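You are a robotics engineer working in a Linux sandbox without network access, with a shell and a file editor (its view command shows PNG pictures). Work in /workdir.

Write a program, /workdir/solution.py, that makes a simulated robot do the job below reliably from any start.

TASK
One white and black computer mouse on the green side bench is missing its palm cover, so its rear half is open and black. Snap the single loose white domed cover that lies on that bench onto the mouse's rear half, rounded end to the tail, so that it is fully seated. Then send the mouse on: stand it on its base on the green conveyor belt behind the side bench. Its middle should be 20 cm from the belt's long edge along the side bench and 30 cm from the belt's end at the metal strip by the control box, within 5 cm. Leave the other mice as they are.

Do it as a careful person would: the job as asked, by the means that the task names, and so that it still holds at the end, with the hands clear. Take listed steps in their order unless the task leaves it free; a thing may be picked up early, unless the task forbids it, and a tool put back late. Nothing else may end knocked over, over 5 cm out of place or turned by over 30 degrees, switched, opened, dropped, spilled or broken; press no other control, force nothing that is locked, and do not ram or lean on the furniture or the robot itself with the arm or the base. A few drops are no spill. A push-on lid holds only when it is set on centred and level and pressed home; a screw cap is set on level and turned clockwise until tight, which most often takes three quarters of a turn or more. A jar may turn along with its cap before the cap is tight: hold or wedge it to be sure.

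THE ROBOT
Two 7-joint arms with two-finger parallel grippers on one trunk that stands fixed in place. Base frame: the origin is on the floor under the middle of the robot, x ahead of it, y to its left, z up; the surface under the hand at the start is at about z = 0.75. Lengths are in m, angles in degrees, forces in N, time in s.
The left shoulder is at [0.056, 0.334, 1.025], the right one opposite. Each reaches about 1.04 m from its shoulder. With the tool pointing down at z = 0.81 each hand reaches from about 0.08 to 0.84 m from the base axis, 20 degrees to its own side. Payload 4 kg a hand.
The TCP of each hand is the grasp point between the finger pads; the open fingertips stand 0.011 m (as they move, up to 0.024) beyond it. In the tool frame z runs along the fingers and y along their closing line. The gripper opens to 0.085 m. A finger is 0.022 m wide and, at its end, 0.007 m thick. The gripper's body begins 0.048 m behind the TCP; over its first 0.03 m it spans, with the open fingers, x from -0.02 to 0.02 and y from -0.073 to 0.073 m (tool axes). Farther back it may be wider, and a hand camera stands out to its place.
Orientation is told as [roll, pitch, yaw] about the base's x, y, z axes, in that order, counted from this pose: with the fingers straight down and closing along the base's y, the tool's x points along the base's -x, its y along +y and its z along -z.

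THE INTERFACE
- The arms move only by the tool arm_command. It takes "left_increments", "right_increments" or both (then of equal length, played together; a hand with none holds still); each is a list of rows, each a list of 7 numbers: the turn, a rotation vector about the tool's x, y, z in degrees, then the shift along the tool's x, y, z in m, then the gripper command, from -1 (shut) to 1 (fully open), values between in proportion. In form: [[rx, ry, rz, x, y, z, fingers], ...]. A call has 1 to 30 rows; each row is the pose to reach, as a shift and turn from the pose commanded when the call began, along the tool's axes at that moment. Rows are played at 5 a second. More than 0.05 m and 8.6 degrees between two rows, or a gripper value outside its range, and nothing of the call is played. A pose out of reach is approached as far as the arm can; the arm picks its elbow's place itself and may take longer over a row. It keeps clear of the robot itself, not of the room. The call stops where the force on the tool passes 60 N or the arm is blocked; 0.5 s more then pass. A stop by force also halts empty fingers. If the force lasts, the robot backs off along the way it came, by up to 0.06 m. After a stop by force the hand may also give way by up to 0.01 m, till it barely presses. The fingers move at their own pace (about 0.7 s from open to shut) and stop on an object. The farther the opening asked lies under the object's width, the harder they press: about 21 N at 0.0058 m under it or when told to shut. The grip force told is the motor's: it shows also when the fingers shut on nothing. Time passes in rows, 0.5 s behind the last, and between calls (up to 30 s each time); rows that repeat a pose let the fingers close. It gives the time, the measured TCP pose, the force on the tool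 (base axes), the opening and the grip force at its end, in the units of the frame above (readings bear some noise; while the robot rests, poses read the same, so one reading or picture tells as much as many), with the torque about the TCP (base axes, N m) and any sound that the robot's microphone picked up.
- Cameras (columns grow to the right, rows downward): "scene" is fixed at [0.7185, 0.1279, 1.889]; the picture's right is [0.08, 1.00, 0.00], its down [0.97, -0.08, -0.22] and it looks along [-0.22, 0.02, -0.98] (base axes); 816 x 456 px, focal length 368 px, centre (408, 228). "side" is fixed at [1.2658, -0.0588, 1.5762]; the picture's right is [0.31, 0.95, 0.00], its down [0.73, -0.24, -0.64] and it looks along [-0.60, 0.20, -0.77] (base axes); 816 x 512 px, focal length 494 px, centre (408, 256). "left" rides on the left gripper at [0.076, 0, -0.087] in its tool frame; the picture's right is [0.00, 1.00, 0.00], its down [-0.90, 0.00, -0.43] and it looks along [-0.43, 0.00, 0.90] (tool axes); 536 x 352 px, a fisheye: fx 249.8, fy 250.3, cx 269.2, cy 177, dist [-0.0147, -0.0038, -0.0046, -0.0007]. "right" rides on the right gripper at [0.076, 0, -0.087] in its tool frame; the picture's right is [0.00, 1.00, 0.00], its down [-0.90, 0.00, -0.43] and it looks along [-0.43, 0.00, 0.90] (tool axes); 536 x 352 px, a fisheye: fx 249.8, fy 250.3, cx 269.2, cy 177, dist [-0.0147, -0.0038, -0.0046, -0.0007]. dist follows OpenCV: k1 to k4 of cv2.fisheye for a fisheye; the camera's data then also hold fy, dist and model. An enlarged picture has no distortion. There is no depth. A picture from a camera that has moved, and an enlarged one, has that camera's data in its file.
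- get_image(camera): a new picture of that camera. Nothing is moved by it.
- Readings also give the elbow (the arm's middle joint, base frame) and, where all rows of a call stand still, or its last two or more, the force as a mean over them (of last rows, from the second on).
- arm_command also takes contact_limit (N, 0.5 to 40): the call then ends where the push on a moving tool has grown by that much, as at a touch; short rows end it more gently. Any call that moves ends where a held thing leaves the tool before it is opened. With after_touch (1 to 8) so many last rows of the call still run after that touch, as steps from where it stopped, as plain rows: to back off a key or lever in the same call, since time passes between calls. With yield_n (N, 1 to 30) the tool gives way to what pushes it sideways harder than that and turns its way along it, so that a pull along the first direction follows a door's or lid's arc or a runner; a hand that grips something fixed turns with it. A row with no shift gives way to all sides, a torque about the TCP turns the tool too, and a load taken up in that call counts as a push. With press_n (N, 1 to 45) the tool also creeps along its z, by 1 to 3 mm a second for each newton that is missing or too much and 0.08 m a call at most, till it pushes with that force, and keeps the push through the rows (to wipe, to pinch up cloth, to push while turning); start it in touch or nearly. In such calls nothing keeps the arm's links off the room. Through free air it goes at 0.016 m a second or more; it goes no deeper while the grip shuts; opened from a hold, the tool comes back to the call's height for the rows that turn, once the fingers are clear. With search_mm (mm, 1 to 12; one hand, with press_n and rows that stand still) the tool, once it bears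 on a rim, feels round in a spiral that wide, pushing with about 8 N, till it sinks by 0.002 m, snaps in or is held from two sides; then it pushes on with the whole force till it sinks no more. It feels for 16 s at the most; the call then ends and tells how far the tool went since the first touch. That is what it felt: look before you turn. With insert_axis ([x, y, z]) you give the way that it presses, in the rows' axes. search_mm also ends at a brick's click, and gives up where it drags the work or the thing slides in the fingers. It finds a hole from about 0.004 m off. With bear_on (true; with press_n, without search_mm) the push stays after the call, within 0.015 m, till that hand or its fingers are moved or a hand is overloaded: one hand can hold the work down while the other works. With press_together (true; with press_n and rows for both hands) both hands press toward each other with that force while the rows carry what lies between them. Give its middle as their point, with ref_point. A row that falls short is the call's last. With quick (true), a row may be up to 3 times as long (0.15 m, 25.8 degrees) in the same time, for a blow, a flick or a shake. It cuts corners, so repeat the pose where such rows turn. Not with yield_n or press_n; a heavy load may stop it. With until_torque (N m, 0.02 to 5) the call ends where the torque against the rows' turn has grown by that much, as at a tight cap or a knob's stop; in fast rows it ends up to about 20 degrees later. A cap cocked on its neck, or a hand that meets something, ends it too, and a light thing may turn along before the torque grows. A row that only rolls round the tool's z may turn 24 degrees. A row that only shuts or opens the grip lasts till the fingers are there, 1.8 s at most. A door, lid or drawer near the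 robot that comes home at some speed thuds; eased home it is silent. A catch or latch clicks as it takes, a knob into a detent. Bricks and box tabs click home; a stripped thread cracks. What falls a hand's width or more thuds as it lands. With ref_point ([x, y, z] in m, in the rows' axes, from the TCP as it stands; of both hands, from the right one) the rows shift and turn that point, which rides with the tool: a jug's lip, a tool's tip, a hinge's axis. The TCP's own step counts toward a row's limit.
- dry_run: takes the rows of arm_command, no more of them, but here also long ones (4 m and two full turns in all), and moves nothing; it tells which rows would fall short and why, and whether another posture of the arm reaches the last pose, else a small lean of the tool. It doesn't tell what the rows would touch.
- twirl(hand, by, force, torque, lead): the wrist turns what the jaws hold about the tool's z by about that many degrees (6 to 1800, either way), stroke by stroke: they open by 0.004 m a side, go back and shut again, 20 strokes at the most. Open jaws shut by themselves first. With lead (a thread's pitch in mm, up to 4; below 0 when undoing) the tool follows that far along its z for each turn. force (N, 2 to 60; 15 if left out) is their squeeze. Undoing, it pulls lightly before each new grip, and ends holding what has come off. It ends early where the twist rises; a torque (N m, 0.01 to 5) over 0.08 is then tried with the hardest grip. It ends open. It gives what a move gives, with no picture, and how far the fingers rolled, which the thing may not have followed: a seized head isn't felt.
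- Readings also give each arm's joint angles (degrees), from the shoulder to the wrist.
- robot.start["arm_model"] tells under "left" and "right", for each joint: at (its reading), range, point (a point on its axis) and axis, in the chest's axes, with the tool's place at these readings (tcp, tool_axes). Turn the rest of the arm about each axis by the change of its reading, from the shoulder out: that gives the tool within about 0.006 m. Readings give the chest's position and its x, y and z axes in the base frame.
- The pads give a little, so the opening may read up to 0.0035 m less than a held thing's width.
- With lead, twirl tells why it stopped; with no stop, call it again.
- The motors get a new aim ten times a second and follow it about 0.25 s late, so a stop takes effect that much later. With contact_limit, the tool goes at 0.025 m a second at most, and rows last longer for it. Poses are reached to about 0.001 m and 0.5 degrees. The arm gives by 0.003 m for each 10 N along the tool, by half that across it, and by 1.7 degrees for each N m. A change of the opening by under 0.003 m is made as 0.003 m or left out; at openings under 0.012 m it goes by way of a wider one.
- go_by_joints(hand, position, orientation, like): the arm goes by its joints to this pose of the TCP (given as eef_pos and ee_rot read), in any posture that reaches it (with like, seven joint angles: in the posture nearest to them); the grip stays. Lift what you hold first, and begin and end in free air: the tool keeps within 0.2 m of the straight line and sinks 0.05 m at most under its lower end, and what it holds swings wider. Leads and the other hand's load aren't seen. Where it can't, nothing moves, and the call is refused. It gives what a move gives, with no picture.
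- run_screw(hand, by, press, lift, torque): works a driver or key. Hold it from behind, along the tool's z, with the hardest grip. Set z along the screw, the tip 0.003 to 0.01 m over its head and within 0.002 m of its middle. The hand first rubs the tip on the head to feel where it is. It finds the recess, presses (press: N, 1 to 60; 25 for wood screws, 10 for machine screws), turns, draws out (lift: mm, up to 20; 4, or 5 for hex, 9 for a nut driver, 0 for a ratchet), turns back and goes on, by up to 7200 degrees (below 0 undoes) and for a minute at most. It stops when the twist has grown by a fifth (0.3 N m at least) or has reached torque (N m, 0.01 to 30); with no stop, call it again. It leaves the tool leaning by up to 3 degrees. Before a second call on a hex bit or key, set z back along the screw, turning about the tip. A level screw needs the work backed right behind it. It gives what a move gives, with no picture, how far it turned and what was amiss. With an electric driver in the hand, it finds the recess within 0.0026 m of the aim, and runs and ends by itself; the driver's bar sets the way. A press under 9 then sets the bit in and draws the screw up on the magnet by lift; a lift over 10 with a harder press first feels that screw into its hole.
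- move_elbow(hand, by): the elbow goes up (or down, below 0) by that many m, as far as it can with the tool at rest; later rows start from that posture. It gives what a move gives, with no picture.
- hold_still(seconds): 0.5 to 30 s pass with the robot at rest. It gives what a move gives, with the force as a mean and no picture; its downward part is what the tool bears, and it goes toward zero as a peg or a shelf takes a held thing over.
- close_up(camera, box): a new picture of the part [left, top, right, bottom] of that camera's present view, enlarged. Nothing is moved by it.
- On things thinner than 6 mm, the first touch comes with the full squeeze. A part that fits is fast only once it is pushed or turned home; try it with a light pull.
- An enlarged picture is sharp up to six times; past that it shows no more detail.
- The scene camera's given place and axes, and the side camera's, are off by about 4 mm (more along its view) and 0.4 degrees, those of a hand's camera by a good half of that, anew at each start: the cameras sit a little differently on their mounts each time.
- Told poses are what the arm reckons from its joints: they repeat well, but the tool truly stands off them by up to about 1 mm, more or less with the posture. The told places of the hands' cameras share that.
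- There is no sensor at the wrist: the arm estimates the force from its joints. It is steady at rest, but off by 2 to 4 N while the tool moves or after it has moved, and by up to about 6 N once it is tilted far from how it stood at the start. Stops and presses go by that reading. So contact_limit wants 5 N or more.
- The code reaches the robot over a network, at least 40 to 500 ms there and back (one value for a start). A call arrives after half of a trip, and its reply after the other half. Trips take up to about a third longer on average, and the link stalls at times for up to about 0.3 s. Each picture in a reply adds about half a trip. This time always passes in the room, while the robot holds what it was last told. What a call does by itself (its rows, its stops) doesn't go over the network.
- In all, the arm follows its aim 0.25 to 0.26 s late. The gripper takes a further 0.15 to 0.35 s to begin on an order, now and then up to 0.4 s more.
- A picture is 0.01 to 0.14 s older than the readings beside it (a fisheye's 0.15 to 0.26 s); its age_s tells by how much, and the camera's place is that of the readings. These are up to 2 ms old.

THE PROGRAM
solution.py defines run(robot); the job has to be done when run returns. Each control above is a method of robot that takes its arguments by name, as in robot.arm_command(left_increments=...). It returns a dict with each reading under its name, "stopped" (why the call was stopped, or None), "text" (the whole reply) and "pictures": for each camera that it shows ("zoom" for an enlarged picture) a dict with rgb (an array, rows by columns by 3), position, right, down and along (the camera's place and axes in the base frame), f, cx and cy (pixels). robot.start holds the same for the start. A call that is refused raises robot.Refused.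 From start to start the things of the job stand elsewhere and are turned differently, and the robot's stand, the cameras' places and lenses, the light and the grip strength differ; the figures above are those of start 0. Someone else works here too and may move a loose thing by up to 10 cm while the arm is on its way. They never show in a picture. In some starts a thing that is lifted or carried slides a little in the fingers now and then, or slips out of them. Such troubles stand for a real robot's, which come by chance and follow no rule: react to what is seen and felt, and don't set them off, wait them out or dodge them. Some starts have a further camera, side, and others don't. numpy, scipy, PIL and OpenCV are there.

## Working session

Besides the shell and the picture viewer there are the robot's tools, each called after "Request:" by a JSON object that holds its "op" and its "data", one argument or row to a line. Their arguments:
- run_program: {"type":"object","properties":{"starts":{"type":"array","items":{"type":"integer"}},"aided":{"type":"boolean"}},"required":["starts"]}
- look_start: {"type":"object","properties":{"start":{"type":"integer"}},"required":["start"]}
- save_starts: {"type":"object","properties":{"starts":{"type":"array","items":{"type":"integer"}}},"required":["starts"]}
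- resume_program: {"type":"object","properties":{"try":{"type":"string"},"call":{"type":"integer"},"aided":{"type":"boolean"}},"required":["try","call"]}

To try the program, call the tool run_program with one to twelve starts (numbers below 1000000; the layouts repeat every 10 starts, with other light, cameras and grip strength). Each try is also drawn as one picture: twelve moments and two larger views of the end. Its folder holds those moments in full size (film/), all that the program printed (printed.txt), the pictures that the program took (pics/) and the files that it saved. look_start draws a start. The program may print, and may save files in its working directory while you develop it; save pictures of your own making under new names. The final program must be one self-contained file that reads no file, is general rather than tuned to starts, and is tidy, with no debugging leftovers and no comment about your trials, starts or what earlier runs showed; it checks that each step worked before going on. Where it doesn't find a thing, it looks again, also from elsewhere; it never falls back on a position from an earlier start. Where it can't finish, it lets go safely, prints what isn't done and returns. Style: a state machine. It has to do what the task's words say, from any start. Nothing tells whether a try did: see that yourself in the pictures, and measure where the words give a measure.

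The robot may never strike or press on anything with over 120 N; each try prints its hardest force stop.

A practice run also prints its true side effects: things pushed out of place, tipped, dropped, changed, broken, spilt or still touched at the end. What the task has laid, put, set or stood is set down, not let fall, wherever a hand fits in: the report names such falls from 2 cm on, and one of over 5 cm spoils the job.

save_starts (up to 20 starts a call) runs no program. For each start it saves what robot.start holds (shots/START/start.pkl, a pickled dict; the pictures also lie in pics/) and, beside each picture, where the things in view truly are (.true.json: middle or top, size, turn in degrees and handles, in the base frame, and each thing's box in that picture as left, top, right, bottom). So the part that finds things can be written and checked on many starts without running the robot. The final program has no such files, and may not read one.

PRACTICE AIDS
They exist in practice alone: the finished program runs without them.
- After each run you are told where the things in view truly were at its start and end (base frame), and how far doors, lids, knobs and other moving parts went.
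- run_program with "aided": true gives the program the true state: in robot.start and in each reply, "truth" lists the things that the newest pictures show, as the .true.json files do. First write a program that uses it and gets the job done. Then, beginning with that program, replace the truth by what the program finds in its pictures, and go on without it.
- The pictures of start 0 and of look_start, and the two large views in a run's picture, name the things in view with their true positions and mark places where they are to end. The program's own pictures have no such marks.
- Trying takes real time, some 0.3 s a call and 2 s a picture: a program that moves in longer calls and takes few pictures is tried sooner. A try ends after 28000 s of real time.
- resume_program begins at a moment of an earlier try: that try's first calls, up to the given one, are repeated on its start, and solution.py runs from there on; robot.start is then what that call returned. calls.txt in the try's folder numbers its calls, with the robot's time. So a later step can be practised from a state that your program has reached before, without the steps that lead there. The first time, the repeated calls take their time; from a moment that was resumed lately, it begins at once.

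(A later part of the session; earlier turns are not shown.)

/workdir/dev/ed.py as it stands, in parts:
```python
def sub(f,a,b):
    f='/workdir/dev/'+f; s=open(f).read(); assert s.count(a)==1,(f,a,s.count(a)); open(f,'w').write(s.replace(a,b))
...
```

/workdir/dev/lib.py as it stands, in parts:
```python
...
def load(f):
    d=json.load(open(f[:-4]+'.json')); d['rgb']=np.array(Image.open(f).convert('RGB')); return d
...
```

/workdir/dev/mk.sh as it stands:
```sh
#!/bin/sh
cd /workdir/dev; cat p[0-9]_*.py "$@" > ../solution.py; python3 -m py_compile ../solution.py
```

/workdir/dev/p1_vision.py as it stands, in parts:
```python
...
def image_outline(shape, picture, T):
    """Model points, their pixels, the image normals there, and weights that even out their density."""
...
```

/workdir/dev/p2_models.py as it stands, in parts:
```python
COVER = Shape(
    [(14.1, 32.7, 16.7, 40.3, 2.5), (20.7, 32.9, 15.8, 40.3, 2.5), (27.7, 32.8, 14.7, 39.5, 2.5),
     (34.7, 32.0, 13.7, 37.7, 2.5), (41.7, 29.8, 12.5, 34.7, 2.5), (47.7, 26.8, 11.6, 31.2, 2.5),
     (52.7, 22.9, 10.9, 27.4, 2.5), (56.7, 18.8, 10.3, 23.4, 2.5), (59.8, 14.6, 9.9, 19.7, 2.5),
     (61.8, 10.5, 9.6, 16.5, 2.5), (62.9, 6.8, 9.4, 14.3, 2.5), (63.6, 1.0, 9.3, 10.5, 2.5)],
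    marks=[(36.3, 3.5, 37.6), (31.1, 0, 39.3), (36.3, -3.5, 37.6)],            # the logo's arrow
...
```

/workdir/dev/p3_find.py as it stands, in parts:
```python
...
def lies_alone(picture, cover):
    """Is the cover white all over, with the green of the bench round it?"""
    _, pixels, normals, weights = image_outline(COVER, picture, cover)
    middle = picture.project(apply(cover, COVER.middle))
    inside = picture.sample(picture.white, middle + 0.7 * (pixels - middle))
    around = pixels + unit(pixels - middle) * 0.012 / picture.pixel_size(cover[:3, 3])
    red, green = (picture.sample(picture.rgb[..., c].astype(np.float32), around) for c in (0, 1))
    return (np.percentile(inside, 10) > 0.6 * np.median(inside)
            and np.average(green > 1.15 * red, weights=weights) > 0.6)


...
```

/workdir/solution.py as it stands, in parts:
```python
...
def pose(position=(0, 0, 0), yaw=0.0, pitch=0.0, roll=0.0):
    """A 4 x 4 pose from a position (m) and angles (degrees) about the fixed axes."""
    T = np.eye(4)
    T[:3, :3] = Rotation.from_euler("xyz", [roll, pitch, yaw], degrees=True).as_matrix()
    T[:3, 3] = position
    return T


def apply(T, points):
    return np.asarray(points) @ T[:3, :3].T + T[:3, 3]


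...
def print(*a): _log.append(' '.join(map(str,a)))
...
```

```bash
cd /workdir && cat dev/p5_*.py
```

```text
# ----------------------------------------------------------------------- job

FINGERTIP = 0.017                       # beyond the TCP, when the fingers span a mouse
SHUT_FINGERTIP = 0.024
# The tool in the cover's frame: across its widest part, with the fingertips down at its rim.
COVER_GRASP = inv(LYING) @ pose((-0.012, 0, FINGERTIP + 0.0006)) @ DOWN
UPTURNED_GRASP = inv(UPTURNED) @ pose((0.010, 0, 0.026), yaw=180) @ DOWN
# The tool in the mouse's frame, with the shut fingertips flat on the cover.
PRESS_POSE = pose((0.031, 0, 0.0387), pitch=14) @ DOWN @ pose((0, 0, -SHUT_FINGERTIP))
IN_LINE = (1.8, 1.2, 3.5, 5)            # the cover on its catches: mm along x, y and z, then degrees
PRESS_FORCES = (30, 40)                 # N, at the first press and at the second
CARRY_Z = BENCH_Z + 0.072               # of the TCP: the cover in the hand passes over the mouse
MOUSE_LIFT = 0.022
BENCH_LINE = -0.13                      # the middle of the side bench, across from the belt's edge
OVERHANG = 0.06                         # how far a thing on the bench may reach over that edge
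MAX_VISITS = 8


def mouse_grasp(angle, toward_tail):
    """The tool in the mouse's frame, gripping behind the thumb buttons and leaning away from its camera."""
    tip = (0.016 if toward_tail else 0.027, 0, 0.006 + 0.011 * np.sin(np.radians(angle)))
    return pose(tip, 0 if toward_tail else 180, angle) @ DOWN @ pose((0, 0, -FINGERTIP))


class GiveUp(Exception):
    pass


class Job:
    """The state machine: each state does one step, checks it and returns the next state."""

    def __init__(self, robot):
        self.robot = robot
        self.arms = Arm(robot, "left"), Arm(robot, "right")
        self.arm = self.arms[0]         # the one at work; the other is parked
        self.belt = self.mouse = self.cover = None
        self.held = None                # the carried thing in the tool's frame
        self.presses = 0
        self.caught = False             # the cover's catches were heard, or held a pull
        self.seated = False
        self.visits = Counter()

    def run(self):
        state = self.locate_belt
        try:
            while state:
                self.visits[state.__name__] += 1
                if self.visits[state.__name__] > MAX_VISITS:
                    raise GiveUp(f"the step '{state.__name__}' keeps failing")
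                state = state()
        except (GiveUp, self.robot.Refused) as reason:
            self.let_go()
            undone = "the mouse is not in its place on the belt"
            print(f"Not done: {undone if self.seated else 'the cover is not seated and ' + undone} ({reason}).")
        else:
            print("Done: the cover is seated and the mouse stands on the belt.")

    # Looking

    @property
    def goal(self):
        return apply(self.belt, GOAL)

    def from_corner(self, T):
        """How far a thing is from the belt's corner: across the belt, and along it."""
        return apply(inv(self.belt), T[:3, 3])[:2]

    def fixed_cameras(self):
        return [camera for camera in ("side", "scene") if camera in self.robot.start["pictures"]]

    def overviews(self):
        """Pictures of all that lies ahead: from the fixed cameras, then from the raised hand."""
        for camera in self.fixed_cameras():
            yield Picture(self.robot.get_image(camera=camera)["pictures"][camera])
        for y in (0.1, -0.05):
            self.arm.travel(pose((0.52, y, BENCH_Z + 0.33)) @ DOWN)
            yield self.arm.view()

    def search_area(self):
        """Two corners of the rectangle to search: the side bench, later the belt up to the goal as well."""
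        across = (-0.3, GOAL[0] + 0.1 if self.seated else OVERHANG)
        corners = apply(self.belt, [(x, y, 0) for x in across for y in (-0.1, 0.5)])
        return corners[:, :2].min(axis=0), corners[:, :2].max(axis=0)

    def views(self):
        """Pictures of the search area: from the fixed cameras, then from the hand at several places."""
        low, high = self.search_area()
        corners = [(x, y, BENCH_Z) for x in (low[0], high[0]) for y in (low[1], high[1])]
        for camera in self.fixed_cameras():
            box = box_round(Picture(self.robot.start["pictures"][camera]), corners, 0.06)
            yield Picture(self.robot.close_up(camera=camera, box=box)["pictures"]["zoom"])
        for turn in (90, 170):
            for along in (0.3, 0.1):
                place = apply(self.belt, (BENCH_LINE, along, 0.2))
                self.arm.travel(pose(place, self.arm.bearing(place) + turn * self.arm.side) @ DOWN)
                yield self.arm.view()

    def is_ours(self, picture, mouse):
        """Ours is the open mouse on the side bench and, once the cover is on it, the one where that stood."""
        near = self.mouse is not None and norm(mouse[:2, 3] - self.mouse[:2, 3]) < 0.13
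        if self.seated:
            return near
        return self.from_corner(mouse)[0] < OVERHANG and (near or is_open(picture, mouse))

    def pick_out(self, picture, low, high):
        """Our mouse and the loose cover within a rectangle of the bench, or None for each."""
        mice, covers = find_things(picture, low, high)
        return next((m for m in mice if self.is_ours(picture, m)), None), next(iter(covers), None)

    def look_round(self, T):
        """Our mouse and the loose cover near this pose, by the hand's whole view."""
        return self.pick_out(self.arm.view(), T[:2, 3] - 0.16, T[:2, 3] + 0.16)

    def see_mouse(self):
        """Bring the mouse's pose up to date by the hand's camera. Returns it, or None."""
        found = self.arm.measure_at_rest(NOSE, self.mouse)
        if found is None:
            found, _ = self.look_round(self.mouse)
        if found is not None:
            self.mouse = found
        return found

    def see_cover(self):
        """The same for the cover, on the bench or on the mouse."""
        if lies_flat(self.cover):
            found = self.arm.measure_at_rest(COVER, self.cover)
        else:
            found = self.arm.measure(COVER, [self.cover], ON_MOUSE)
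        if found is None:
            _, found = self.look_round(self.cover @ pose(COVER.middle))
        if found is not None:
            self.cover = found
        return found

    def seat_error(self):
        """How far the cover is from its seat: mm and degrees in the mouse's axes."""
        shift, turn = difference(self.mouse, self.cover, COVER.middle)
        return shift * 1000, turn

    def sits_in_line(self, spread):
        """Does the cover sit square on its catches? Both are seen from one place, so that errors cancel."""
        mouse = self.arm.measure_at_rest(NOSE, self.mouse)
        if mouse is None:
            return False
        self.mouse, self.cover = mouse, self.arm.measure(COVER, [mouse @ inv(self.mouse) @ self.cover], spread)
        if self.cover is None:
            return False
        shift, turn = self.seat_error()
        return np.all(np.abs([*shift, norm(turn)]) < np.multiply(IN_LINE, 2 if self.caught else 1))

    # Handling

    def use(self, arm):
        if arm is not self.arm:
            self.arm.park()
            self.arm = arm

    def use_arm_for(self, *covers):
        """Work with the hand whose wrist turns best to these poses of the cover, the first above all."""
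        def strain(arm):
            rolls = [abs(arm.roll(cover @ COVER_GRASP)) for cover in covers]
            return rolls[0] > MAX_ROLL, max(rolls) - (20 if arm is self.arm else 0)

        self.use(min(self.arms, key=strain))

    def take(self, thing, see, grasp):
        """Close in on a thing, seeing it anew on the way, and grip it. Returns whether it is held."""
        arm = self.arm
        arm.travel(raised(thing @ grasp, CLEAR_Z - (thing @ grasp)[2, 3]))
        for _ in range(4):
            thing = see()
            if thing is None or lean(thing @ grasp) > 50:
                return False
            above = thing @ grasp @ pose((0, 0, -0.04))
            if arm.is_at(above, 0.005):
                break
            arm.travel(above)
        else:
            return False
        arm.move(above)
        arm.move(thing @ grasp, step=0.004, contact_limit=8)
        if arm.is_at(thing @ grasp):
            arm.fingers(SHUT)
        self.held = inv(arm.tool) @ thing
        return self.still_holds()

    def still_holds(self):
        """Is the thing in the hand? If not, the hand opens and draws back."""
        if not self.arm.holds():
            self.back_off()
        return self.arm.holds()

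    def back_off(self, distance=0.045):
        """Open the fingers and draw them back."""
        self.arm.fingers(OPEN)
        self.arm.move(self.arm.tool @ pose((0, 0, -distance)), step=0.01)

    def lower(self, height=BENCH_Z + FINGERTIP):
        """Lower what is held until it touches, to a little under this height of the TCP at the most."""
        target = raised(self.arm.tool, height - self.arm.tool[2, 3])
        self.arm.move(raised(target, 0.008), step=0.005, contact_limit=8)
        self.arm.move(raised(target, -0.008), step=0.001, contact_limit=6)

    def put_aside(self, yaw):
        """Set the cover down on the bench, well clear of the mouse, and open the fingers."""
        place = apply(self.belt, (BENCH_LINE, self.from_corner(self.mouse)[1] - 0.2, 0))
        self.arm.rise_to(CARRY_Z)
        self.arm.move(pose((*place[:2], CARRY_Z), yaw) @ DOWN, step=0.02)
        if self.arm.holds():
            self.lower()
        self.arm.fingers(OPEN)

    def let_go(self):
        """Set down what is held and take the hand away."""
        try:
            if self.arm.holds():
                self.lower()
            self.back_off()
            self.arm.park()
        except self.robot.Refused as reason:
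            print(f"The hand could not be taken away: {reason}")

    # States

    def locate_belt(self):
        """Find the belt's corner, from which the goal is measured."""
        for arm in self.arms:
            arm.park()
        for picture in self.overviews():
            self.belt = find_belt(picture)
            if self.belt is not None:
                return self.survey
        return self.locate_belt

    def survey(self):
        """Find the mouse and, unless it is in the hand or home, the cover."""
        carrying = self.arm.holds()
        if not carrying:
            self.arm.park()
        mouse = cover = None
        for picture in self.views():
            seen = self.pick_out(picture, *self.search_area())
            mouse, cover = (new if old is None else old for old, new in zip((mouse, cover), seen))
            if mouse is not None and (carrying or self.seated or cover is not None):
                break
        if mouse is None:
            return self.survey
        self.mouse, self.cover = mouse, cover
        if carrying:
            return self.align_cover
        if self.seated:
            return self.pick_mouse
        return self.inspect if cover is None else self.pick_cover

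    def pick_cover(self):
        """Grip the cover that lies on the bench."""
        upturned = is_upturned(self.cover)
        if upturned:
            self.use(self.arms[1])      # only the right hand has room to turn it over
        else:
            self.use_arm_for(self.cover, self.mouse)
        if self.take(self.cover, self.see_cover, UPTURNED_GRASP if upturned else COVER_GRASP):
            return self.turn_cover_over if upturned else self.align_cover
        return self.inspect if is_upturned(self.cover) == upturned else self.pick_cover

    def turn_cover_over(self):
        """Grip the upturned cover anew with the hand leaning one way, and lay it down leaning the other."""
        arm = self.arm
        self.put_aside(heading(self.belt) - 70)
        upright = arm.tool
        arm.move(upright @ pose(pitch=-45), contact_limit=8)
        arm.fingers(SHUT)
        arm.rise_to(BENCH_Z + 0.06)
        arm.move(raised(upright, BENCH_Z + 0.06 - upright[2, 3]) @ pose(pitch=70))
        if arm.holds():
            self.lower(BENCH_Z + 0.037)
        self.back_off()
        arm.move(raised(upright, 0.1))
        return self.survey

    def align_cover(self):
        """Bring the cover over its seat and, measuring both each time, closely above it."""
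        arm = self.arm
        self.presses, self.caught, arm.heard_snap = 0, False, False
        for count in range(8):
            seat = self.mouse @ inv(self.held)
            if not arm.can_turn_to(seat) or lean(seat) > 30:
                break
            near = count > 0 and norm(seat[:2, 3] - arm.tool[:2, 3]) < 0.005
            target = raised(seat, 0.018 if near else CARRY_Z - seat[2, 3])
            arm.rise_to(target[2, 3])
            arm.move(target, step=0.02)
            if not self.still_holds():
                return self.inspect
            self.cover = arm.measure(COVER, [arm.tool @ self.held], IN_HAND)
            if self.cover is None:
                break
            self.held = inv(arm.tool) @ self.cover
            if self.see_mouse() is None:
                return self.survey
            shift, turn = self.seat_error()
            if near and norm(shift[:2]) < 1.0 and norm(turn) < 2:
                return self.set_cover
        return self.lay_cover_aside

    def lay_cover_aside(self):
        """Lay the cover on the bench, turned so that either hand can grip it anew."""
        self.put_aside(heading(self.belt))
        self.back_off()
        return self.survey

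    def set_cover(self):
        """Set the cover on its catches and let go of it."""
        arm = self.arm
        seat = self.mouse @ inv(self.held)
        arm.move(raised(seat, 0.008), step=0.003)
        arm.move(raised(seat, -0.003), step=0.001, contact_limit=6)
        self.cover = arm.tool @ self.held
        if arm.holds() and not self.sits_in_line(IN_HAND):
            return self.align_cover
        self.back_off()
        return self.inspect

    def inspect(self):
        """See whether the cover lies on the mouse, and whether it is home."""
        view = raised(self.mouse @ COVER_GRASP, 0.045)
        if not self.arm.can_turn_to(view):
            self.use_arm_for(self.mouse)
        self.arm.travel(view)
        self.cover = self.mouse
        if not self.sits_in_line(ON_MOUSE):
            return self.seek_cover
        pressed_in_full = self.presses == len(PRESS_FORCES)
        flush = self.presses > 0 and self.seat_error()[0][2] < 1.0
        self.seated = self.caught and (flush or pressed_in_full)
        if self.seated:
            return self.pick_mouse
        return self.pull_cover if pressed_in_full else self.press_cover

    def press_cover(self):
        """Press the cover home with the shut fingertips."""
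        arm = self.arm
        target = self.mouse @ PRESS_POSE
        arm.move(raised(target, 0.025))
        arm.fingers(SHUT)
        arm.move(raised(target, 0.008), step=0.005)
        if arm.move(raised(target, -0.007), step=0.001, contact_limit=6):
            arm.press_down(PRESS_FORCES[self.presses])
            self.presses += 1
        self.caught |= arm.heard_snap
        arm.move(raised(target, 0.02), step=0.005)
        arm.fingers(OPEN)
        return self.inspect

    def seek_cover(self):
        """Look for the cover lying askew on the mouse."""
        self.cover = self.arm.measure(COVER, askew_on(self.mouse), ASKEW)
        return self.survey if self.cover is None else self.pull_cover

    def pull_cover(self):
        """Take the cover off the mouse; if the mouse comes along, set it down again."""
        arm = self.arm
        if not self.take(self.cover, self.see_cover, COVER_GRASP):
            return self.survey
        height = arm.tool[2, 3]
        arm.move(raised(arm.tool, 0.008), step=0.002)
        mouse = arm.measure(NOSE, [raised(self.mouse, 0.004)], ON_MOUSE)
        if mouse is None or mouse[2, 3] < self.mouse[2, 3] + 0.003:
            return self.align_cover
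        self.caught = self.presses > 0
        self.lower(height)
        self.back_off()
        return self.inspect

    def stand_at_goal(self, arm, grasp):
        """The mouse's pose at the goal in which the gripping hand leans toward its shoulder."""
        return pose(self.goal, arm.bearing(self.goal) + 180 - heading(grasp))

    def pick_mouse(self):
        """Grip the mouse, with the hand leaning as far as the reach to the goal needs."""
        arm = min(self.arms, key=lambda a: norm(self.goal - a.shoulder))
        toward_tail = abs(arm.roll(self.mouse)) < 90
        grasps = [mouse_grasp(angle, toward_tail) for angle in range(0, 41, 2)]
        grasp = next((g for g in grasps if arm.reaches(self.stand_at_goal(arm, g) @ g)), grasps[-1])
        self.use(arm)
        return self.place_mouse if self.take(self.mouse, self.see_mouse, grasp) else self.survey

    def place_mouse(self):
        """Carry the mouse low, along the bench and then across the belt, and set it down at the goal."""
        arm = self.arm
        start, stand = arm.tool @ self.held, self.stand_at_goal(arm, inv(self.held))
        corner = pose(apply(self.belt, (self.from_corner(start)[0], GOAL[1], 0)), heading(stand))
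        for way_point, step in ((start, 0.008), (corner, 0.02), (stand, 0.02)):
            arm.move(raised(way_point @ inv(self.held), MOUSE_LIFT), step=step)
            self.mouse = arm.tool @ self.held
            if not self.still_holds():
                return self.survey
        self.lower((stand @ inv(self.held))[2, 3])
        self.back_off(0.06)
        return self.check_mouse

    def check_mouse(self):
        """See that the mouse stands at the goal, and take the hand away."""
        if self.see_mouse() is None:
            return self.survey
        if norm(self.mouse[:2, 3] - self.goal[:2]) > 0.025:
            return self.pick_mouse
        self.arm.park()
        return None


def run(robot):
    Job(robot).run()
```

```bash
cd /workdir && cat dev/x_debug.py dev/x_seed.py; cat dev/an.py; cat dev/show.sh; dev/mk.sh x_debug.py x_seed.py; ls -d */ | head -50; ls runs 2>/dev/null | tail -20
```

```text
import builtins
_log=[]
def print(*a): _log.append(' '.join(map(str,a)))
np.set_printoptions(precision=1,suppress=True,linewidth=200)
def _P(T): return '-' if T is None else '[%.1f %.1f %.1f|%.1f %.1f %.1f]'%(*T[:3,3]*1e3,*Rotation.from_matrix(T[:3,:3]).as_euler('xyz',degrees=True))
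def _wrap(cls,name,after,before=None):
    f=getattr(cls,name)
    def g(self,*a,**k):
        if before: before(self,*a,**k)
        r=f(self,*a,**k)
        if after: after(self,r,*a,**k)
        return r
    g.__name__=name; setattr(cls,name,g)
def _play(A,r,rows,**k):
    R=A.reply; ex=[l for l in R['text'].split('\n') if not l.startswith(('left_', 'right_','left joints','right joints', 'chest', 'clock','stopped','truth'))]
    j=A.reading('joint angles')
    print('  mv',A.hand[0],'t%.0f'%R['clock'],len(rows),_P(A.tool@DOWN),'F',np.array(A.reading('force')),'g%.1f/%.0f'%(A.reading('finger_gap')*1e3,A.reading('finger_force')),'j',*['%.0f'%v for v in j],'roll %.0f'%A.roll(A.tool),''.join(x[0] for x in k),(r or '')[:70],str(ex)[:150] if ex else '')
_wrap(Arm,'play',_play)
_fit=best_fit; _sc=[0]
def best_fit(*a,**k):
    r=_fit(*a,**k); _sc[0]=r; return r
_wrap(Arm,'measure',lambda A,r,sh,g,*sp: print('  ms','cover' if sh is COVER else 'nose','%.2f'%_sc[0][1],_P(_sc[0][0]),'d',difference(g[0],_sc[0][0],sh.middle)[0]*1e3))
_iw=is_white
def is_white(p,sh,T):
    print('  white %.0f'%np.nanmedian(p.sample(p.white,p.project(apply(T,sh.points))))); return _iw(p,sh,T)
_wrap(Job,'pick_out',lambda J,r,*a: print('  pick_out',_P(r[0]),_P(r[1])))
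_wrap(Job,'sits_in_line',lambda J,r,*a: print('  both',r,*(J.seat_error() if J.cover is not None else ())))
for _n in [n for n in Job.__dict__ if list(Job.__dict__).index(n)>=list(Job.__dict__).index('locate_belt') and callable(getattr(Job,n)) and not n.startswith('_') and n!='stand_at_goal']:
    _wrap(Job,_n,None,lambda J,_n=_n: print('ST',_n))
def _truth(J):
    r=J.robot.get_image(camera=J.arm.hand)
    if 'truth' in r: print('  truth',[(o['name'][:8],o['centre'],o['yaw'],o['tilt']) for o in r['truth'] if 'centre' in o and o['name'] in('white palm cover','finished mouse')])
_wrap(Job,'sits_in_line',lambda J,r,*a: 'truth' in J.robot.start and _truth(J))
def run(robot):
    _fill(robot); J=Job(robot)
    if 'setup' in globals(): setup(J)
    try: J.run()
    finally:
        print('SUM',dict(J.visits),'goal',J.goal*1e3 if J.belt is not None else None,'t',J.arm.reply['clock'])
        open('log.txt','w').write('\n'.join(_log)+'\n'); builtins.print(_log[-2][:150]); builtins.print(' '.join(l[3:].replace('_cover','C').replace('_mouse','M') for l in _log if l.startswith('ST ')))
def _fill(robot):
    if 'scene' not in robot.start.get('pictures',{}):
        P={}
        for c in ('scene','side','left','right'):
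            try: P[c]=robot.get_image(camera=c)['pictures'][c]
            except robot.Refused: pass
        robot.start['pictures']=P
def setup(J):
    J.mouse=pose((0.49,0.07,0.75))
import sys,glob,re,numpy as np
for d in sorted(sum([glob.glob('/workdir/runs/'+a+'*') for a in sys.argv[1:]],[])):
    try: L=open(d+'/log.txt').read().split('\n')
    except FileNotFoundError: continue
    st='';ev=[];sc={'cover':[], 'nose':[]};both=[];gaps=[];grip=0
    for l in L:
        if l.startswith('ST '): st=l[3:]
        m=re.match(r'  ms (\w+) ([\d.]+) \[.*\] d \[(.*)\]',l)
        if m:
            v=np.array(m[3].split(),float); sc[m[1]].append(float(m[2]))
            inhand=st in('align_cover','set_cover') and m[1]=='cover'
            if np.linalg.norm(v)>(2.5 if inhand else 13) or float(m[2])<.66: ev.append(f'{st[:6]}:{m[1][0]}{m[2]}({v[0]:.0f},{v[1]:.0f},{v[2]:.0f})')
        m=re.match(r'  both (\w+) \[(.*)\] \[(.*)\]',l)
        if m: both.append('%.1f,%.1f,%.1f'%tuple(map(float,m[2].split())))
        m=re.search(r' g(6[\d.]+)/(\d+)',l)
        if m: gaps.append(float(m[1])); grip=int(m[2])
        if 'left the tool' in l: ev.append(st[:6]+':DROP')
        if 'reach' in l: ev.append(st[:6]+':SHORT')
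        if 'heard' in l and 'snap' not in l: ev.append(st[:6]+':'+l[l.index('heard'):][:14])
    print(d.split('start')[1],'%dN'%grip,'gap%.1f'%min(gaps or [0]),'c%.2f n%.2f'%(min(sc['cover'] or [0]),min(sc['nose'] or [0])),' '.join(both[:5]),*ev[:8])
#!/bin/sh
grep -v '^ *$' /workdir/runs/$1*/log.txt | sed 's/stopped in row/@/; s/(left hand)://; s/(right hand)://; s/the force on the tool changed.*/touch/; s/j4,6,7/j/' | cut -c1-${2:-150}
__pycache__/
dev/
pics/
runs/
shots/
start0/
019_start204
019_start205
019_start206
019_start207
019_start208
019_start209
019_start210
020_start108
021_start18
022_start27
023_start18
024_start23
025_start31
025_start32
025_start33
025_start34
025_start35
025_start36
026_start24
027_start24
```

Request:
{"op": "resume_program", "data": {
  "try": "004_start0",
  "call": 43
}}

```text
start 0: the program ran to its end; ended at 173 s after 88 calls; force stops 0; side effects: none; picture: runs/028_start0/film.png
truly, at the start (base frame, m): finished mouse middle [0.476, 0.127, 0.769], turned 75.0 degrees; conveyor belt top [0.83, 0.25, 0.753], turned -90.0 degrees; frosted light guide middle [0.615, -0.215, 0.757], turned -81.0 degrees; frosted light guide middle [0.63, -0.238, 0.759], turned 0.0 degrees; frosted light guide middle [0.645, -0.239, 0.758], turned -134.0 degrees; frosted light guide middle [0.643, -0.225, 0.752], turned -157.0 degrees; frosted light guide middle [0.655, -0.264, 0.77], turned -180.0 degrees; frosted light guide middle [0.648, -0.251, 0.76], turned -110.0 degrees; frosted light guide middle [0.656, -0.268, 0.761], turned -111.0 degrees; frosted light guide middle [0.67, -0.252, 0.767], turned 52.0 degrees; white palm cover middle [0.44, -0.03, 0.762], turned -90.0 degrees; frosted light guide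 middle [0.662, -0.274, 0.754], turned -131.0 degrees; frosted light guide middle [0.67, -0.275, 0.762], turned -8.0 degrees; frosted light guide middle [0.7, -0.242, 0.766], turned -148.0 degrees; frosted light guide middle [0.687, -0.265, 0.763], turned 95.0 degrees; frosted light guide middle [0.7, -0.247, 0.767], turned 64.0 degrees
truly, at the end (base frame, m): finished mouse middle [0.788, 0.147, 0.772], turned 76.0 degrees; conveyor belt top [0.83, 0.25, 0.753], turned -90.0 degrees; bag of light guides middle [0.455, 0.5, 0.798], turned -90.0 degrees; left mouse button middle [0.653, 0.545, 0.78], turned to -0.0 degrees (shut 0.0, open 1.0); right mouse button middle [0.66, 0.581, 0.78], turned to -0.0 degrees (shut 0.0, open 1.0); loose-covered mouse middle [0.682, 0.558, 0.772], turned -101.0 degrees; left mouse button middle [0.654, 0.639, 0.78], turned to -0.0 degrees (shut 0.0, open 1.0); white palm cover middle [0.72, 0.551, 0.777], turned -101.0 degrees; frosted light guide middle [0.655, -0.264, 0.77], turned -180.0 degrees; frosted light guide middle [0.656, -0.268, 0.761], turned -111.0 degrees; frosted light guide middle [0.67, -0.275, 0.762], turned -8.0 degrees; frosted light guide middle [0.63, -0.238, 0.759], turned 0.0 degrees; frosted light guide middle [0.662, -0.274, 0.754], turned -131.0 degrees; frosted light guide middle [0.648, -0.251, 0.76], turned -110.0 degrees; right mouse button middle [0.662, 0.674, 0.78], turned to -0.0 degrees (shut 0.0, open 1.0); frosted light guide middle [0.67, -0.252, 0.767], turned 52.0 degrees
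truly, parts that move: yellow speed button slides from 0 (shut) to 1 (open) mm: -0 at the start, -0 to -0 on the way, -0 at the end; left mouse button turns from 0 (shut) to 1 (open) degrees: -0 at the start, -0 to -0 on the way, -0 at the end; scroll wheel turns from 0 (shut) to 360 (open) degrees: -0 at the start, -0 to -0 on the way, -0 at the end; right mouse button turns from 0 (shut) to 1 (open) degrees: -0 at the start, -0 to -0 on the way, -0 at the end; right mouse button turns from 0 (shut) to 1 (open) degrees: -0 at the start, -0 to -0 on the way, -0 at the end; scroll wheel turns from 0 (shut) to 360 (open) degrees: -0 at the start, -0 to -0 on the way, -0 at the end; left mouse button turns from 0 (shut) to 1 (open) degrees: -0 at the start, -0 to -0 on the way, -0 at the end; scroll wheel turns from 0 (shut) to 360 (open) degrees: -0 at the start, -0 to -0 on the way, -0 at the end
Done: the cover is seated and the mouse stands on the belt.
locate_belt survey pickC turnC_over survey pickC alignC setC inspect pressC inspect pickM placeM checkM
```

```bash
cd /workdir; dev/mk.sh; python3 -m pyflakes solution.py; python3 -m pycodestyle --max-line-length=120 solution.py | head -30; awk 'length>120{print FILENAME": "FNR": "length}' solution.py; wc solution.py
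```

```text
  962  5362 44522 solution.py
python3.13: No module named pyflakes
python3.13: No module named pycodestyle
```

```bash
cd /workdir && python3 - <<'E'
import pickle,glob,json,numpy as np,sys
sys.path.insert(0,'.')
import solution as S
zs=set(); M=[]
for d in sorted(glob.glob('shots/*'),key=lambda s:int(s.split('/')[1])):
    st=pickle.load(open(d+'/start.pkl','rb'))
    for h in('left','right'):
        T=S.pose(st[h+'_eef_pos'],*st[h+'_ee_rot'][::-1])@S.DOWN
        M.append(S.apply(np.linalg.inv(T),st['pictures'][h]['position']))
    for f in glob.glob(d+'/pics/*scene.true.json'):
        t=json.load(open(f))
        t=t if isinstance(t,list) else t.get('things',t)
        for o in t:
            if 'conveyor' in o['name']: zs.add(tuple(o.get('top',o.get('centre'))))
print(sorted(zs)); M=np.array(M); print(M.mean(0),M.std(0),M.min(0),M.max(0))
E
```

```text
[(0.83, 0.15, 0.753), (0.83, 0.2, 0.753), (0.83, 0.25, 0.753), (0.88, 0.15, 0.753), (0.88, 0.2, 0.753)]
[ 0.07554118 -0.00023377 -0.08679172] [0.0010132  0.00105886 0.00017078] [ 0.07379936 -0.00201995 -0.08713321] [ 0.0776  0.0022 -0.0864]
```

```bash
cd /workdir && python3 - <<'E'
import ast,re,collections
src=open('solution.py').read(); t=ast.parse(src)
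defs=set()
for n in ast.walk(t):
    if isinstance(n,(ast.FunctionDef,ast.ClassDef)): defs.add(n.name)
    if isinstance(n,ast.Name) and isinstance(n.ctx,ast.Store): defs.add(n.id)
    if isinstance(n,ast.Attribute) and isinstance(n.ctx,ast.Store): defs.add(n.attr)
    if isinstance(n,ast.alias): defs.add(n.asname or n.name)
used={n.id for n in ast.walk(t) if isinstance(n,ast.Name) and isinstance(n.ctx,ast.Load)}|{n.attr for n in ast.walk(t) if isinstance(n,ast.Attribute) and isinstance(n.ctx,ast.Load)}
print('unused',sorted(defs-used))
for f in ast.walk(t):
    if isinstance(f,ast.FunctionDef):
        st={n.id for n in ast.walk(f) if isinstance(n,ast.Name) and isinstance(n.ctx,ast.Store)}|{a.arg for a in f.args.args}
        ld={n.id for n in ast.walk(f) if isinstance(n,ast.Name) and isinstance(n.ctx,ast.Load)}
        u=st-ld-{'_','self'}
        if u: print(f.name,u)
L=src.split('\n')
for i,l in enumerate(L):
    if l.startswith('# ---'): print(i+1,repr(L[i-3][:30]),repr(L[i-2]),repr(L[i-1]),l[-14:])
    if l!=l.rstrip(): print('trail',i+1)
E
sed -n 212,222p solution.py
```

```text
unused ['_', '__init__']
lies_alone {'normals'}
26 'ASKEW = (8, 8, 4, 8, 8, 12)' '' '' ----- geometry
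98 '        return map_coordinates' '' '' ------- shapes
262 '            for x in (0, 0.012' '' '' ------ finding
388 '    return mice, [c for c in c' '' '' ---------- arm
550 '        return raised(found, -' '' '' ---------- job
            fits.append(fit(shape, picture, rough, spread, reach=0.002))
        best = max(fits, key=lambda f: f[1])
        if best[1] > GOOD_FIT:
            break
    return best


COVER = Shape(
    [(14.1, 32.7, 16.7, 40.3, 2.5), (20.7, 32.9, 15.8, 40.3, 2.5), (27.7, 32.8, 14.7, 39.5, 2.5),
     (34.7, 32.0, 13.7, 37.7, 2.5), (41.7, 29.8, 12.5, 34.7, 2.5), (47.7, 26.8, 11.6, 31.2, 2.5),
     (52.7, 22.9, 10.9, 27.4, 2.5), (56.7, 18.8, 10.3, 23.4, 2.5), (59.8, 14.6, 9.9, 19.7, 2.5),
```

```bash
cd /workdir && python3 - <<'E'
import sys; sys.path.insert(0,'dev')
from ed import sub
sub('p3_find.py' if False else 'p3_find.py','    _, pixels, normals, weights = image_outline(COVER, picture, cover)','    _, pixels, _, weights = image_outline(COVER, picture, cover)')
E
cat dev/ed.py; grep -n "image_outline(COVER" dev/p3_find.py; dev/mk.sh x_debug.py
```

```text
def sub(f,a,b):
    f='/workdir/dev/'+f; s=open(f).read(); assert s.count(a)==1,(f,a,s.count(a)); open(f,'w').write(s.replace(a,b))
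def cut(f,a,b,new):
    "replace from the start of a up to (not including) b"
    f='/workdir/dev/'+f; s=open(f).read(); assert s.count(a)==1,(f,a,s.count(a)); i=s.index(a); j=len(s) if b is None else s.index(b,i+1); open(f,'w').write(s[:i]+new+s[j:])
101:    _, pixels, _, weights = image_outline(COVER, picture, cover)
```

Request:
{"op": "run_program", "data": {
  "starts": [301,302,303,304,305,306,307,308,309,310,311,312]
}}

```text
start 301: the program ran to its end; ended at 116 s after 59 calls; force stops 0; side effects: none; picture: runs/029_start301/film.png
truly, at the start (base frame, m): finished mouse middle [0.469, 0.036, 0.769], turned 98.0 degrees; conveyor belt top [0.83, 0.15, 0.753], turned -90.0 degrees; white palm cover middle [0.44, -0.13, 0.762], turned -90.0 degrees; left mouse button middle [0.492, 0.058, 0.777], turned to -0.0 degrees (shut 0.0, open 1.0); yellow thumb button middle [0.476, 0.068, 0.772], slid to -0.0 (shut 0.0, open 0.001); yellow speed button middle [0.478, 0.037, 0.784], slid to -0.0 (shut 0.0, open 0.001); frosted light guide middle [0.615, -0.315, 0.757], turned -81.0 degrees; left mouse button middle [0.658, -0.124, 0.78], turned to -0.0 degrees (shut 0.0, open 1.0); scroll wheel middle [0.503, 0.041, 0.774], turned to -0.0 degrees (shut 0.0, open 360.0); frosted light guide middle [0.458, 0.034, 0.778], turned 98.0 degrees; bag of light guides middle [0.455, 0.4, 0.798], turned -90.0 degrees; scroll wheel middle [0.655, -0.104, 0.777], turned to -0.0 degrees (shut 0.0, open 360.0); frosted light guide middle [0.63, -0.338, 0.759], turned 0.0 degrees; yellow speed button middle [0.679, -0.111, 0.787], slid to -0.0 (shut 0.0, open 0.001); right mouse button middle [0.497, 0.022, 0.777], turned to -0.0 degrees (shut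 0.0, open 1.0); frosted light guide middle [0.643, -0.325, 0.752], turned -157.0 degrees
truly, at the end (base frame, m): finished mouse middle [0.787, 0.05, 0.772], turned 68.0 degrees; conveyor belt top [0.83, 0.15, 0.753], turned -90.0 degrees; bag of light guides middle [0.455, 0.4, 0.798], turned -90.0 degrees; scroll wheel middle [0.649, 0.464, 0.777], turned to -0.0 degrees (shut 0.0, open 360.0); left mouse button middle [0.653, 0.445, 0.78], turned to -0.0 degrees (shut 0.0, open 1.0); right mouse button middle [0.66, 0.481, 0.78], turned to -0.0 degrees (shut 0.0, open 1.0); yellow speed button middle [0.673, 0.46, 0.787], slid to -0.0 (shut 0.0, open 0.001); left mouse button middle [0.654, 0.539, 0.78], turned to -0.0 degrees (shut 0.0, open 1.0); yellow thumb button middle [0.664, 0.43, 0.775], slid to -0.0 (shut 0.0, open 0.001); yellow thumb button middle [0.664, 0.523, 0.775], slid to -0.0 (shut 0.0, open 0.001); scroll wheel middle [0.65, 0.559, 0.777], turned to -0.0 degrees (shut 0.0, open 360.0); frosted light guide middle [0.693, 0.456, 0.781], turned -101.0 degrees; yellow speed button middle [0.674, 0.553, 0.787], slid to -0.0 (shut 0.0, open 0.001); frosted light guide middle [0.655, -0.364, 0.77], turned -180.0 degrees; frosted light guide middle [0.63, -0.338, 0.759], turned 0.0 degrees; loose-covered mouse middle [0.682, 0.458, 0.772], turned -101.0 degrees
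truly, parts that move: left mouse button turns from 0 (shut) to 1 (open) degrees: -0 at the start, -0 to -0 on the way, -0 at the end; yellow thumb button slides from 0 (shut) to 1 (open) mm: -0 at the start, -0 to -0 on the way, -0 at the end; yellow speed button slides from 0 (shut) to 1 (open) mm: -0 at the start, -0 to -0 on the way, -0 at the end; left mouse button turns from 0 (shut) to 1 (open) degrees: -0 at the start, -0 to -0 on the way, -0 at the end; scroll wheel turns from 0 (shut) to 360 (open) degrees: -0 at the start, -0 to -0 on the way, -0 at the end; scroll wheel turns from 0 (shut) to 360 (open) degrees: -0 at the start, -0 to -0 on the way, -0 at the end; right mouse button turns from 0 (shut) to 1 (open) degrees: -0 at the start, -0 to -0 on the way, -0 at the end; scroll wheel turns from 0 (shut) to 360 (open) degrees: -0 at the start, -0 to -0 on the way, -0 at the end
Done: the cover is seated and the mouse stands on the belt.
locate_belt survey pickC alignC setC inspect pressC inspect pickM placeM checkM

start 302: the program ran to its end; ended at 98 s after 55 calls; force stops 0; side effects: none; picture: runs/029_start302/film.png
truly, at the start (base frame, m): finished mouse middle [0.53, 0.085, 0.769], turned 31.0 degrees; conveyor belt top [0.83, 0.2, 0.753], turned -90.0 degrees; frosted light guide middle [0.524, 0.095, 0.778], turned 31.0 degrees; bag of light guides middle [0.455, 0.451, 0.798], turned -90.0 degrees; yellow speed button middle [0.535, 0.077, 0.784], slid to -0.0 (shut 0.0, open 0.001); yellow thumb button middle [0.563, 0.09, 0.772], slid to -0.0 (shut 0.0, open 0.001); left mouse button middle [0.559, 0.072, 0.777], turned to -0.0 degrees (shut 0.0, open 1.0); right mouse button middle [0.528, 0.053, 0.777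], turned to -0.0 degrees (shut 0.0, open 1.0); white palm cover middle [0.44, -0.08, 0.762], turned -90.0 degrees; scroll wheel middle [0.547, 0.056, 0.774], turned to -0.0 degrees (shut 0.0, open 360.0); frosted light guide middle [0.615, -0.265, 0.757], turned -81.0 degrees; yellow thumb button middle [0.664, 0.48, 0.775], slid to -0.0 (shut 0.0, open 0.001); left mouse button middle [0.653, 0.495, 0.78], turned to -0.0 degrees (shut 0.0, open 1.0); frosted light guide middle [0.63, -0.288, 0.759], turned 0.0 degrees; left mouse button middle [0.658, -0.074, 0.78], turned to -0.0 degrees (shut 0.0, open 1.0); scroll wheel middle [0.648, 0.515, 0.777], turned to -0.0 degrees (shut 0.0, open 360.0)
truly, at the end (base frame, m): finished mouse middle [0.781, 0.103, 0.772], turned 73.0 degrees; conveyor belt top [0.83, 0.2, 0.753], turned -90.0 degrees; bag of light guides middle [0.455, 0.451, 0.798], turned -90.0 degrees; left mouse button middle [0.653, 0.495, 0.78], turned to -0.0 degrees (shut 0.0, open 1.0); scroll wheel middle [0.648, 0.515, 0.777], turned to -0.0 degrees (shut 0.0, open 360.0); yellow speed button middle [0.673, 0.51, 0.787], slid to -0.0 (shut 0.0, open 0.001); right mouse button middle [0.66, 0.531, 0.78], turned to -0.0 degrees (shut 0.0, open 1.0); frosted light guide middle [0.693, 0.506, 0.781], turned -101.0 degrees; left mouse button middle [0.653, 0.589, 0.78], turned to -0.0 degrees (shut 0.0, open 1.0); loose-covered mouse middle [0.682, 0.508, 0.772], turned -101.0 degrees; yellow thumb button middle [0.664, 0.573, 0.775], slid to -0.0 (shut 0.0, open 0.001); scroll wheel middle [0.65, 0.609, 0.777], turned to -0.0 degrees (shut 0.0, open 360.0); yellow speed button middle [0.674, 0.603, 0.787], slid to -0.0 (shut 0.0, open 0.001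); frosted light guide middle [0.655, -0.314, 0.77], turned -179.0 degrees; frosted light guide middle [0.656, -0.318, 0.761], turned -111.0 degrees; frosted light guide middle [0.63, -0.288, 0.759], turned 0.0 degrees
truly, parts that move: yellow speed button slides from 0 (shut) to 1 (open) mm: -0 at the start, -0 to -0 on the way, -0 at the end; yellow thumb button slides from 0 (shut) to 1 (open) mm: -0 at the start, -0 to -0 on the way, -0 at the end; left mouse button turns from 0 (shut) to 1 (open) degrees: -0 at the start, -0 to -0 on the way, -0 at the end; right mouse button turns from 0 (shut) to 1 (open) degrees: -0 at the start, -0 to -0 on the way, -0 at the end; scroll wheel turns from 0 (shut) to 360 (open) degrees: -0 at the start, -0 to -0 on the way, 0 at the end; left mouse button turns from 0 (shut) to 1 (open) degrees: -0 at the start, -0 to -0 on the way, -0 at the end; left mouse button turns from 0 (shut) to 1 (open) degrees: -0 at the start, -0 to -0 on the way, -0 at the end; scroll wheel turns from 0 (shut) to 360 (open) degrees: -0 at the start, -0 to -0 on the way, -0 at the end
Done: the cover is seated and the mouse stands on the belt.
locate_belt survey pickC alignC setC inspect pressC inspect pickM placeM checkM

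start 303: the program ran to its end; ended at 94 s after 58 calls; force stops 0; side effects: none; picture: runs/029_start303/film.png
truly, at the start (base frame, m): finished mouse middle [0.536, 0.053, 0.769], turned -152.0 degrees; conveyor belt top [0.83, 0.2, 0.753], turned -90.0 degrees; right mouse button middle [0.54, 0.085, 0.777], turned to -0.0 degrees (shut 0.0, open 1.0); scroll wheel middle [0.52, 0.084, 0.774], turned to -0.0 degrees (shut 0.0, open 360.0); left mouse button middle [0.508, 0.068, 0.777], turned to -0.0 degrees (shut 0.0, open 1.0); yellow speed button middle [0.532, 0.062, 0.784], slid to -0.0 (shut 0.0, open 0.001); bag of light guides middle [0.455, 0.45, 0.798], turned -90.0 degrees; white palm cover middle [0.44, -0.08, 0.762], turned -90.0 degrees; yellow thumb button middle [0.503, 0.05, 0.772], slid to -0.0 (shut 0.0, open 0.001); frosted light guide middle [0.541, 0.044, 0.778], turned -152.0 degrees; frosted light guide middle [0.615, -0.265, 0.757], turned -81.0 degrees; frosted light guide middle [0.63, -0.288, 0.759], turned 0.0 degrees; left mouse button middle [0.658, -0.074, 0.78], turned to -0.0 degrees (shut 0.0, open 1.0); frosted light guide middle [0.643, -0.275, 0.752], turned -157.0 degrees; frosted light guide middle [0.645, -0.289, 0.758], turned -134.0 degrees; frosted light guide middle [0.655, -0.314, 0.77], turned -180.0 degrees
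truly, at the end (base frame, m): finished mouse middle [0.786, 0.101, 0.772], turned -108.0 degrees; conveyor belt top [0.83, 0.2, 0.753], turned -90.0 degrees; bag of light guides middle [0.455, 0.45, 0.798], turned -90.0 degrees; left mouse button middle [0.653, 0.495, 0.78], turned to -0.0 degrees (shut 0.0, open 1.0); scroll wheel middle [0.649, 0.514, 0.777], turned to -0.0 degrees (shut 0.0, open 360.0); yellow speed button middle [0.673, 0.51, 0.787], slid to -0.0 (shut 0.0, open 0.001); yellow thumb button middle [0.664, 0.48, 0.775], slid to -0.0 (shut 0.0, open 0.001); right mouse button middle [0.66, 0.531, 0.78], turned to -0.0 degrees (shut 0.0, open 1.0); frosted light guide middle [0.693, 0.506, 0.781], turned -101.0 degrees; left mouse button middle [0.654, 0.589, 0.78], turned to -0.0 degrees (shut 0.0, open 1.0); loose-covered mouse middle [0.682, 0.508, 0.772], turned -101.0 degrees; yellow thumb button middle [0.664, 0.573, 0.775], slid to -0.0 (shut 0.0, open 0.001); scroll wheel middle [0.65, 0.609, 0.777], turned to -0.0 degrees (shut 0.0, open 360.0); yellow speed button middle [0.674, 0.603, 0.787], slid to -0.0 (shut 0.0, open 0.001); frosted light guide middle [0.655, -0.314, 0.77], turned -180.0 degrees; frosted light guide middle [0.656, -0.318, 0.761], turned -111.0 degrees
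truly, parts that move: right mouse button turns from 0 (shut) to 1 (open) degrees: -0 at the start, -0 to -0 on the way, -0 at the end; scroll wheel turns from 0 (shut) to 360 (open) degrees: -0 at the start, -0 to -0 on the way, -0 at the end; left mouse button turns from 0 (shut) to 1 (open) degrees: -0 at the start, -0 to -0 on the way, -0 at the end; yellow speed button slides from 0 (shut) to 1 (open) mm: -0 at the start, -0 to -0 on the way, -0 at the end; yellow thumb button slides from 0 (shut) to 1 (open) mm: -0 at the start, -0 to -0 on the way, -0 at the end; left mouse button turns from 0 (shut) to 1 (open) degrees: -0 at the start, -0 to -0 on the way, -0 at the end; left mouse button turns from 0 (shut) to 1 (open) degrees: -0 at the start, -0 to -0 on the way, -0 at the end; left mouse button turns from 0 (shut) to 1 (open) degrees: -0 at the start, -0 to -0 on the way, -0 at the end
Done: the cover is seated and the mouse stands on the belt.
locate_belt survey pickC alignC setC inspect pressC inspect pickM placeM checkM

start 304: the program ran to its end; ended at 116 s after 57 calls; force stops 0; side effects: none; picture: runs/029_start304/film.png
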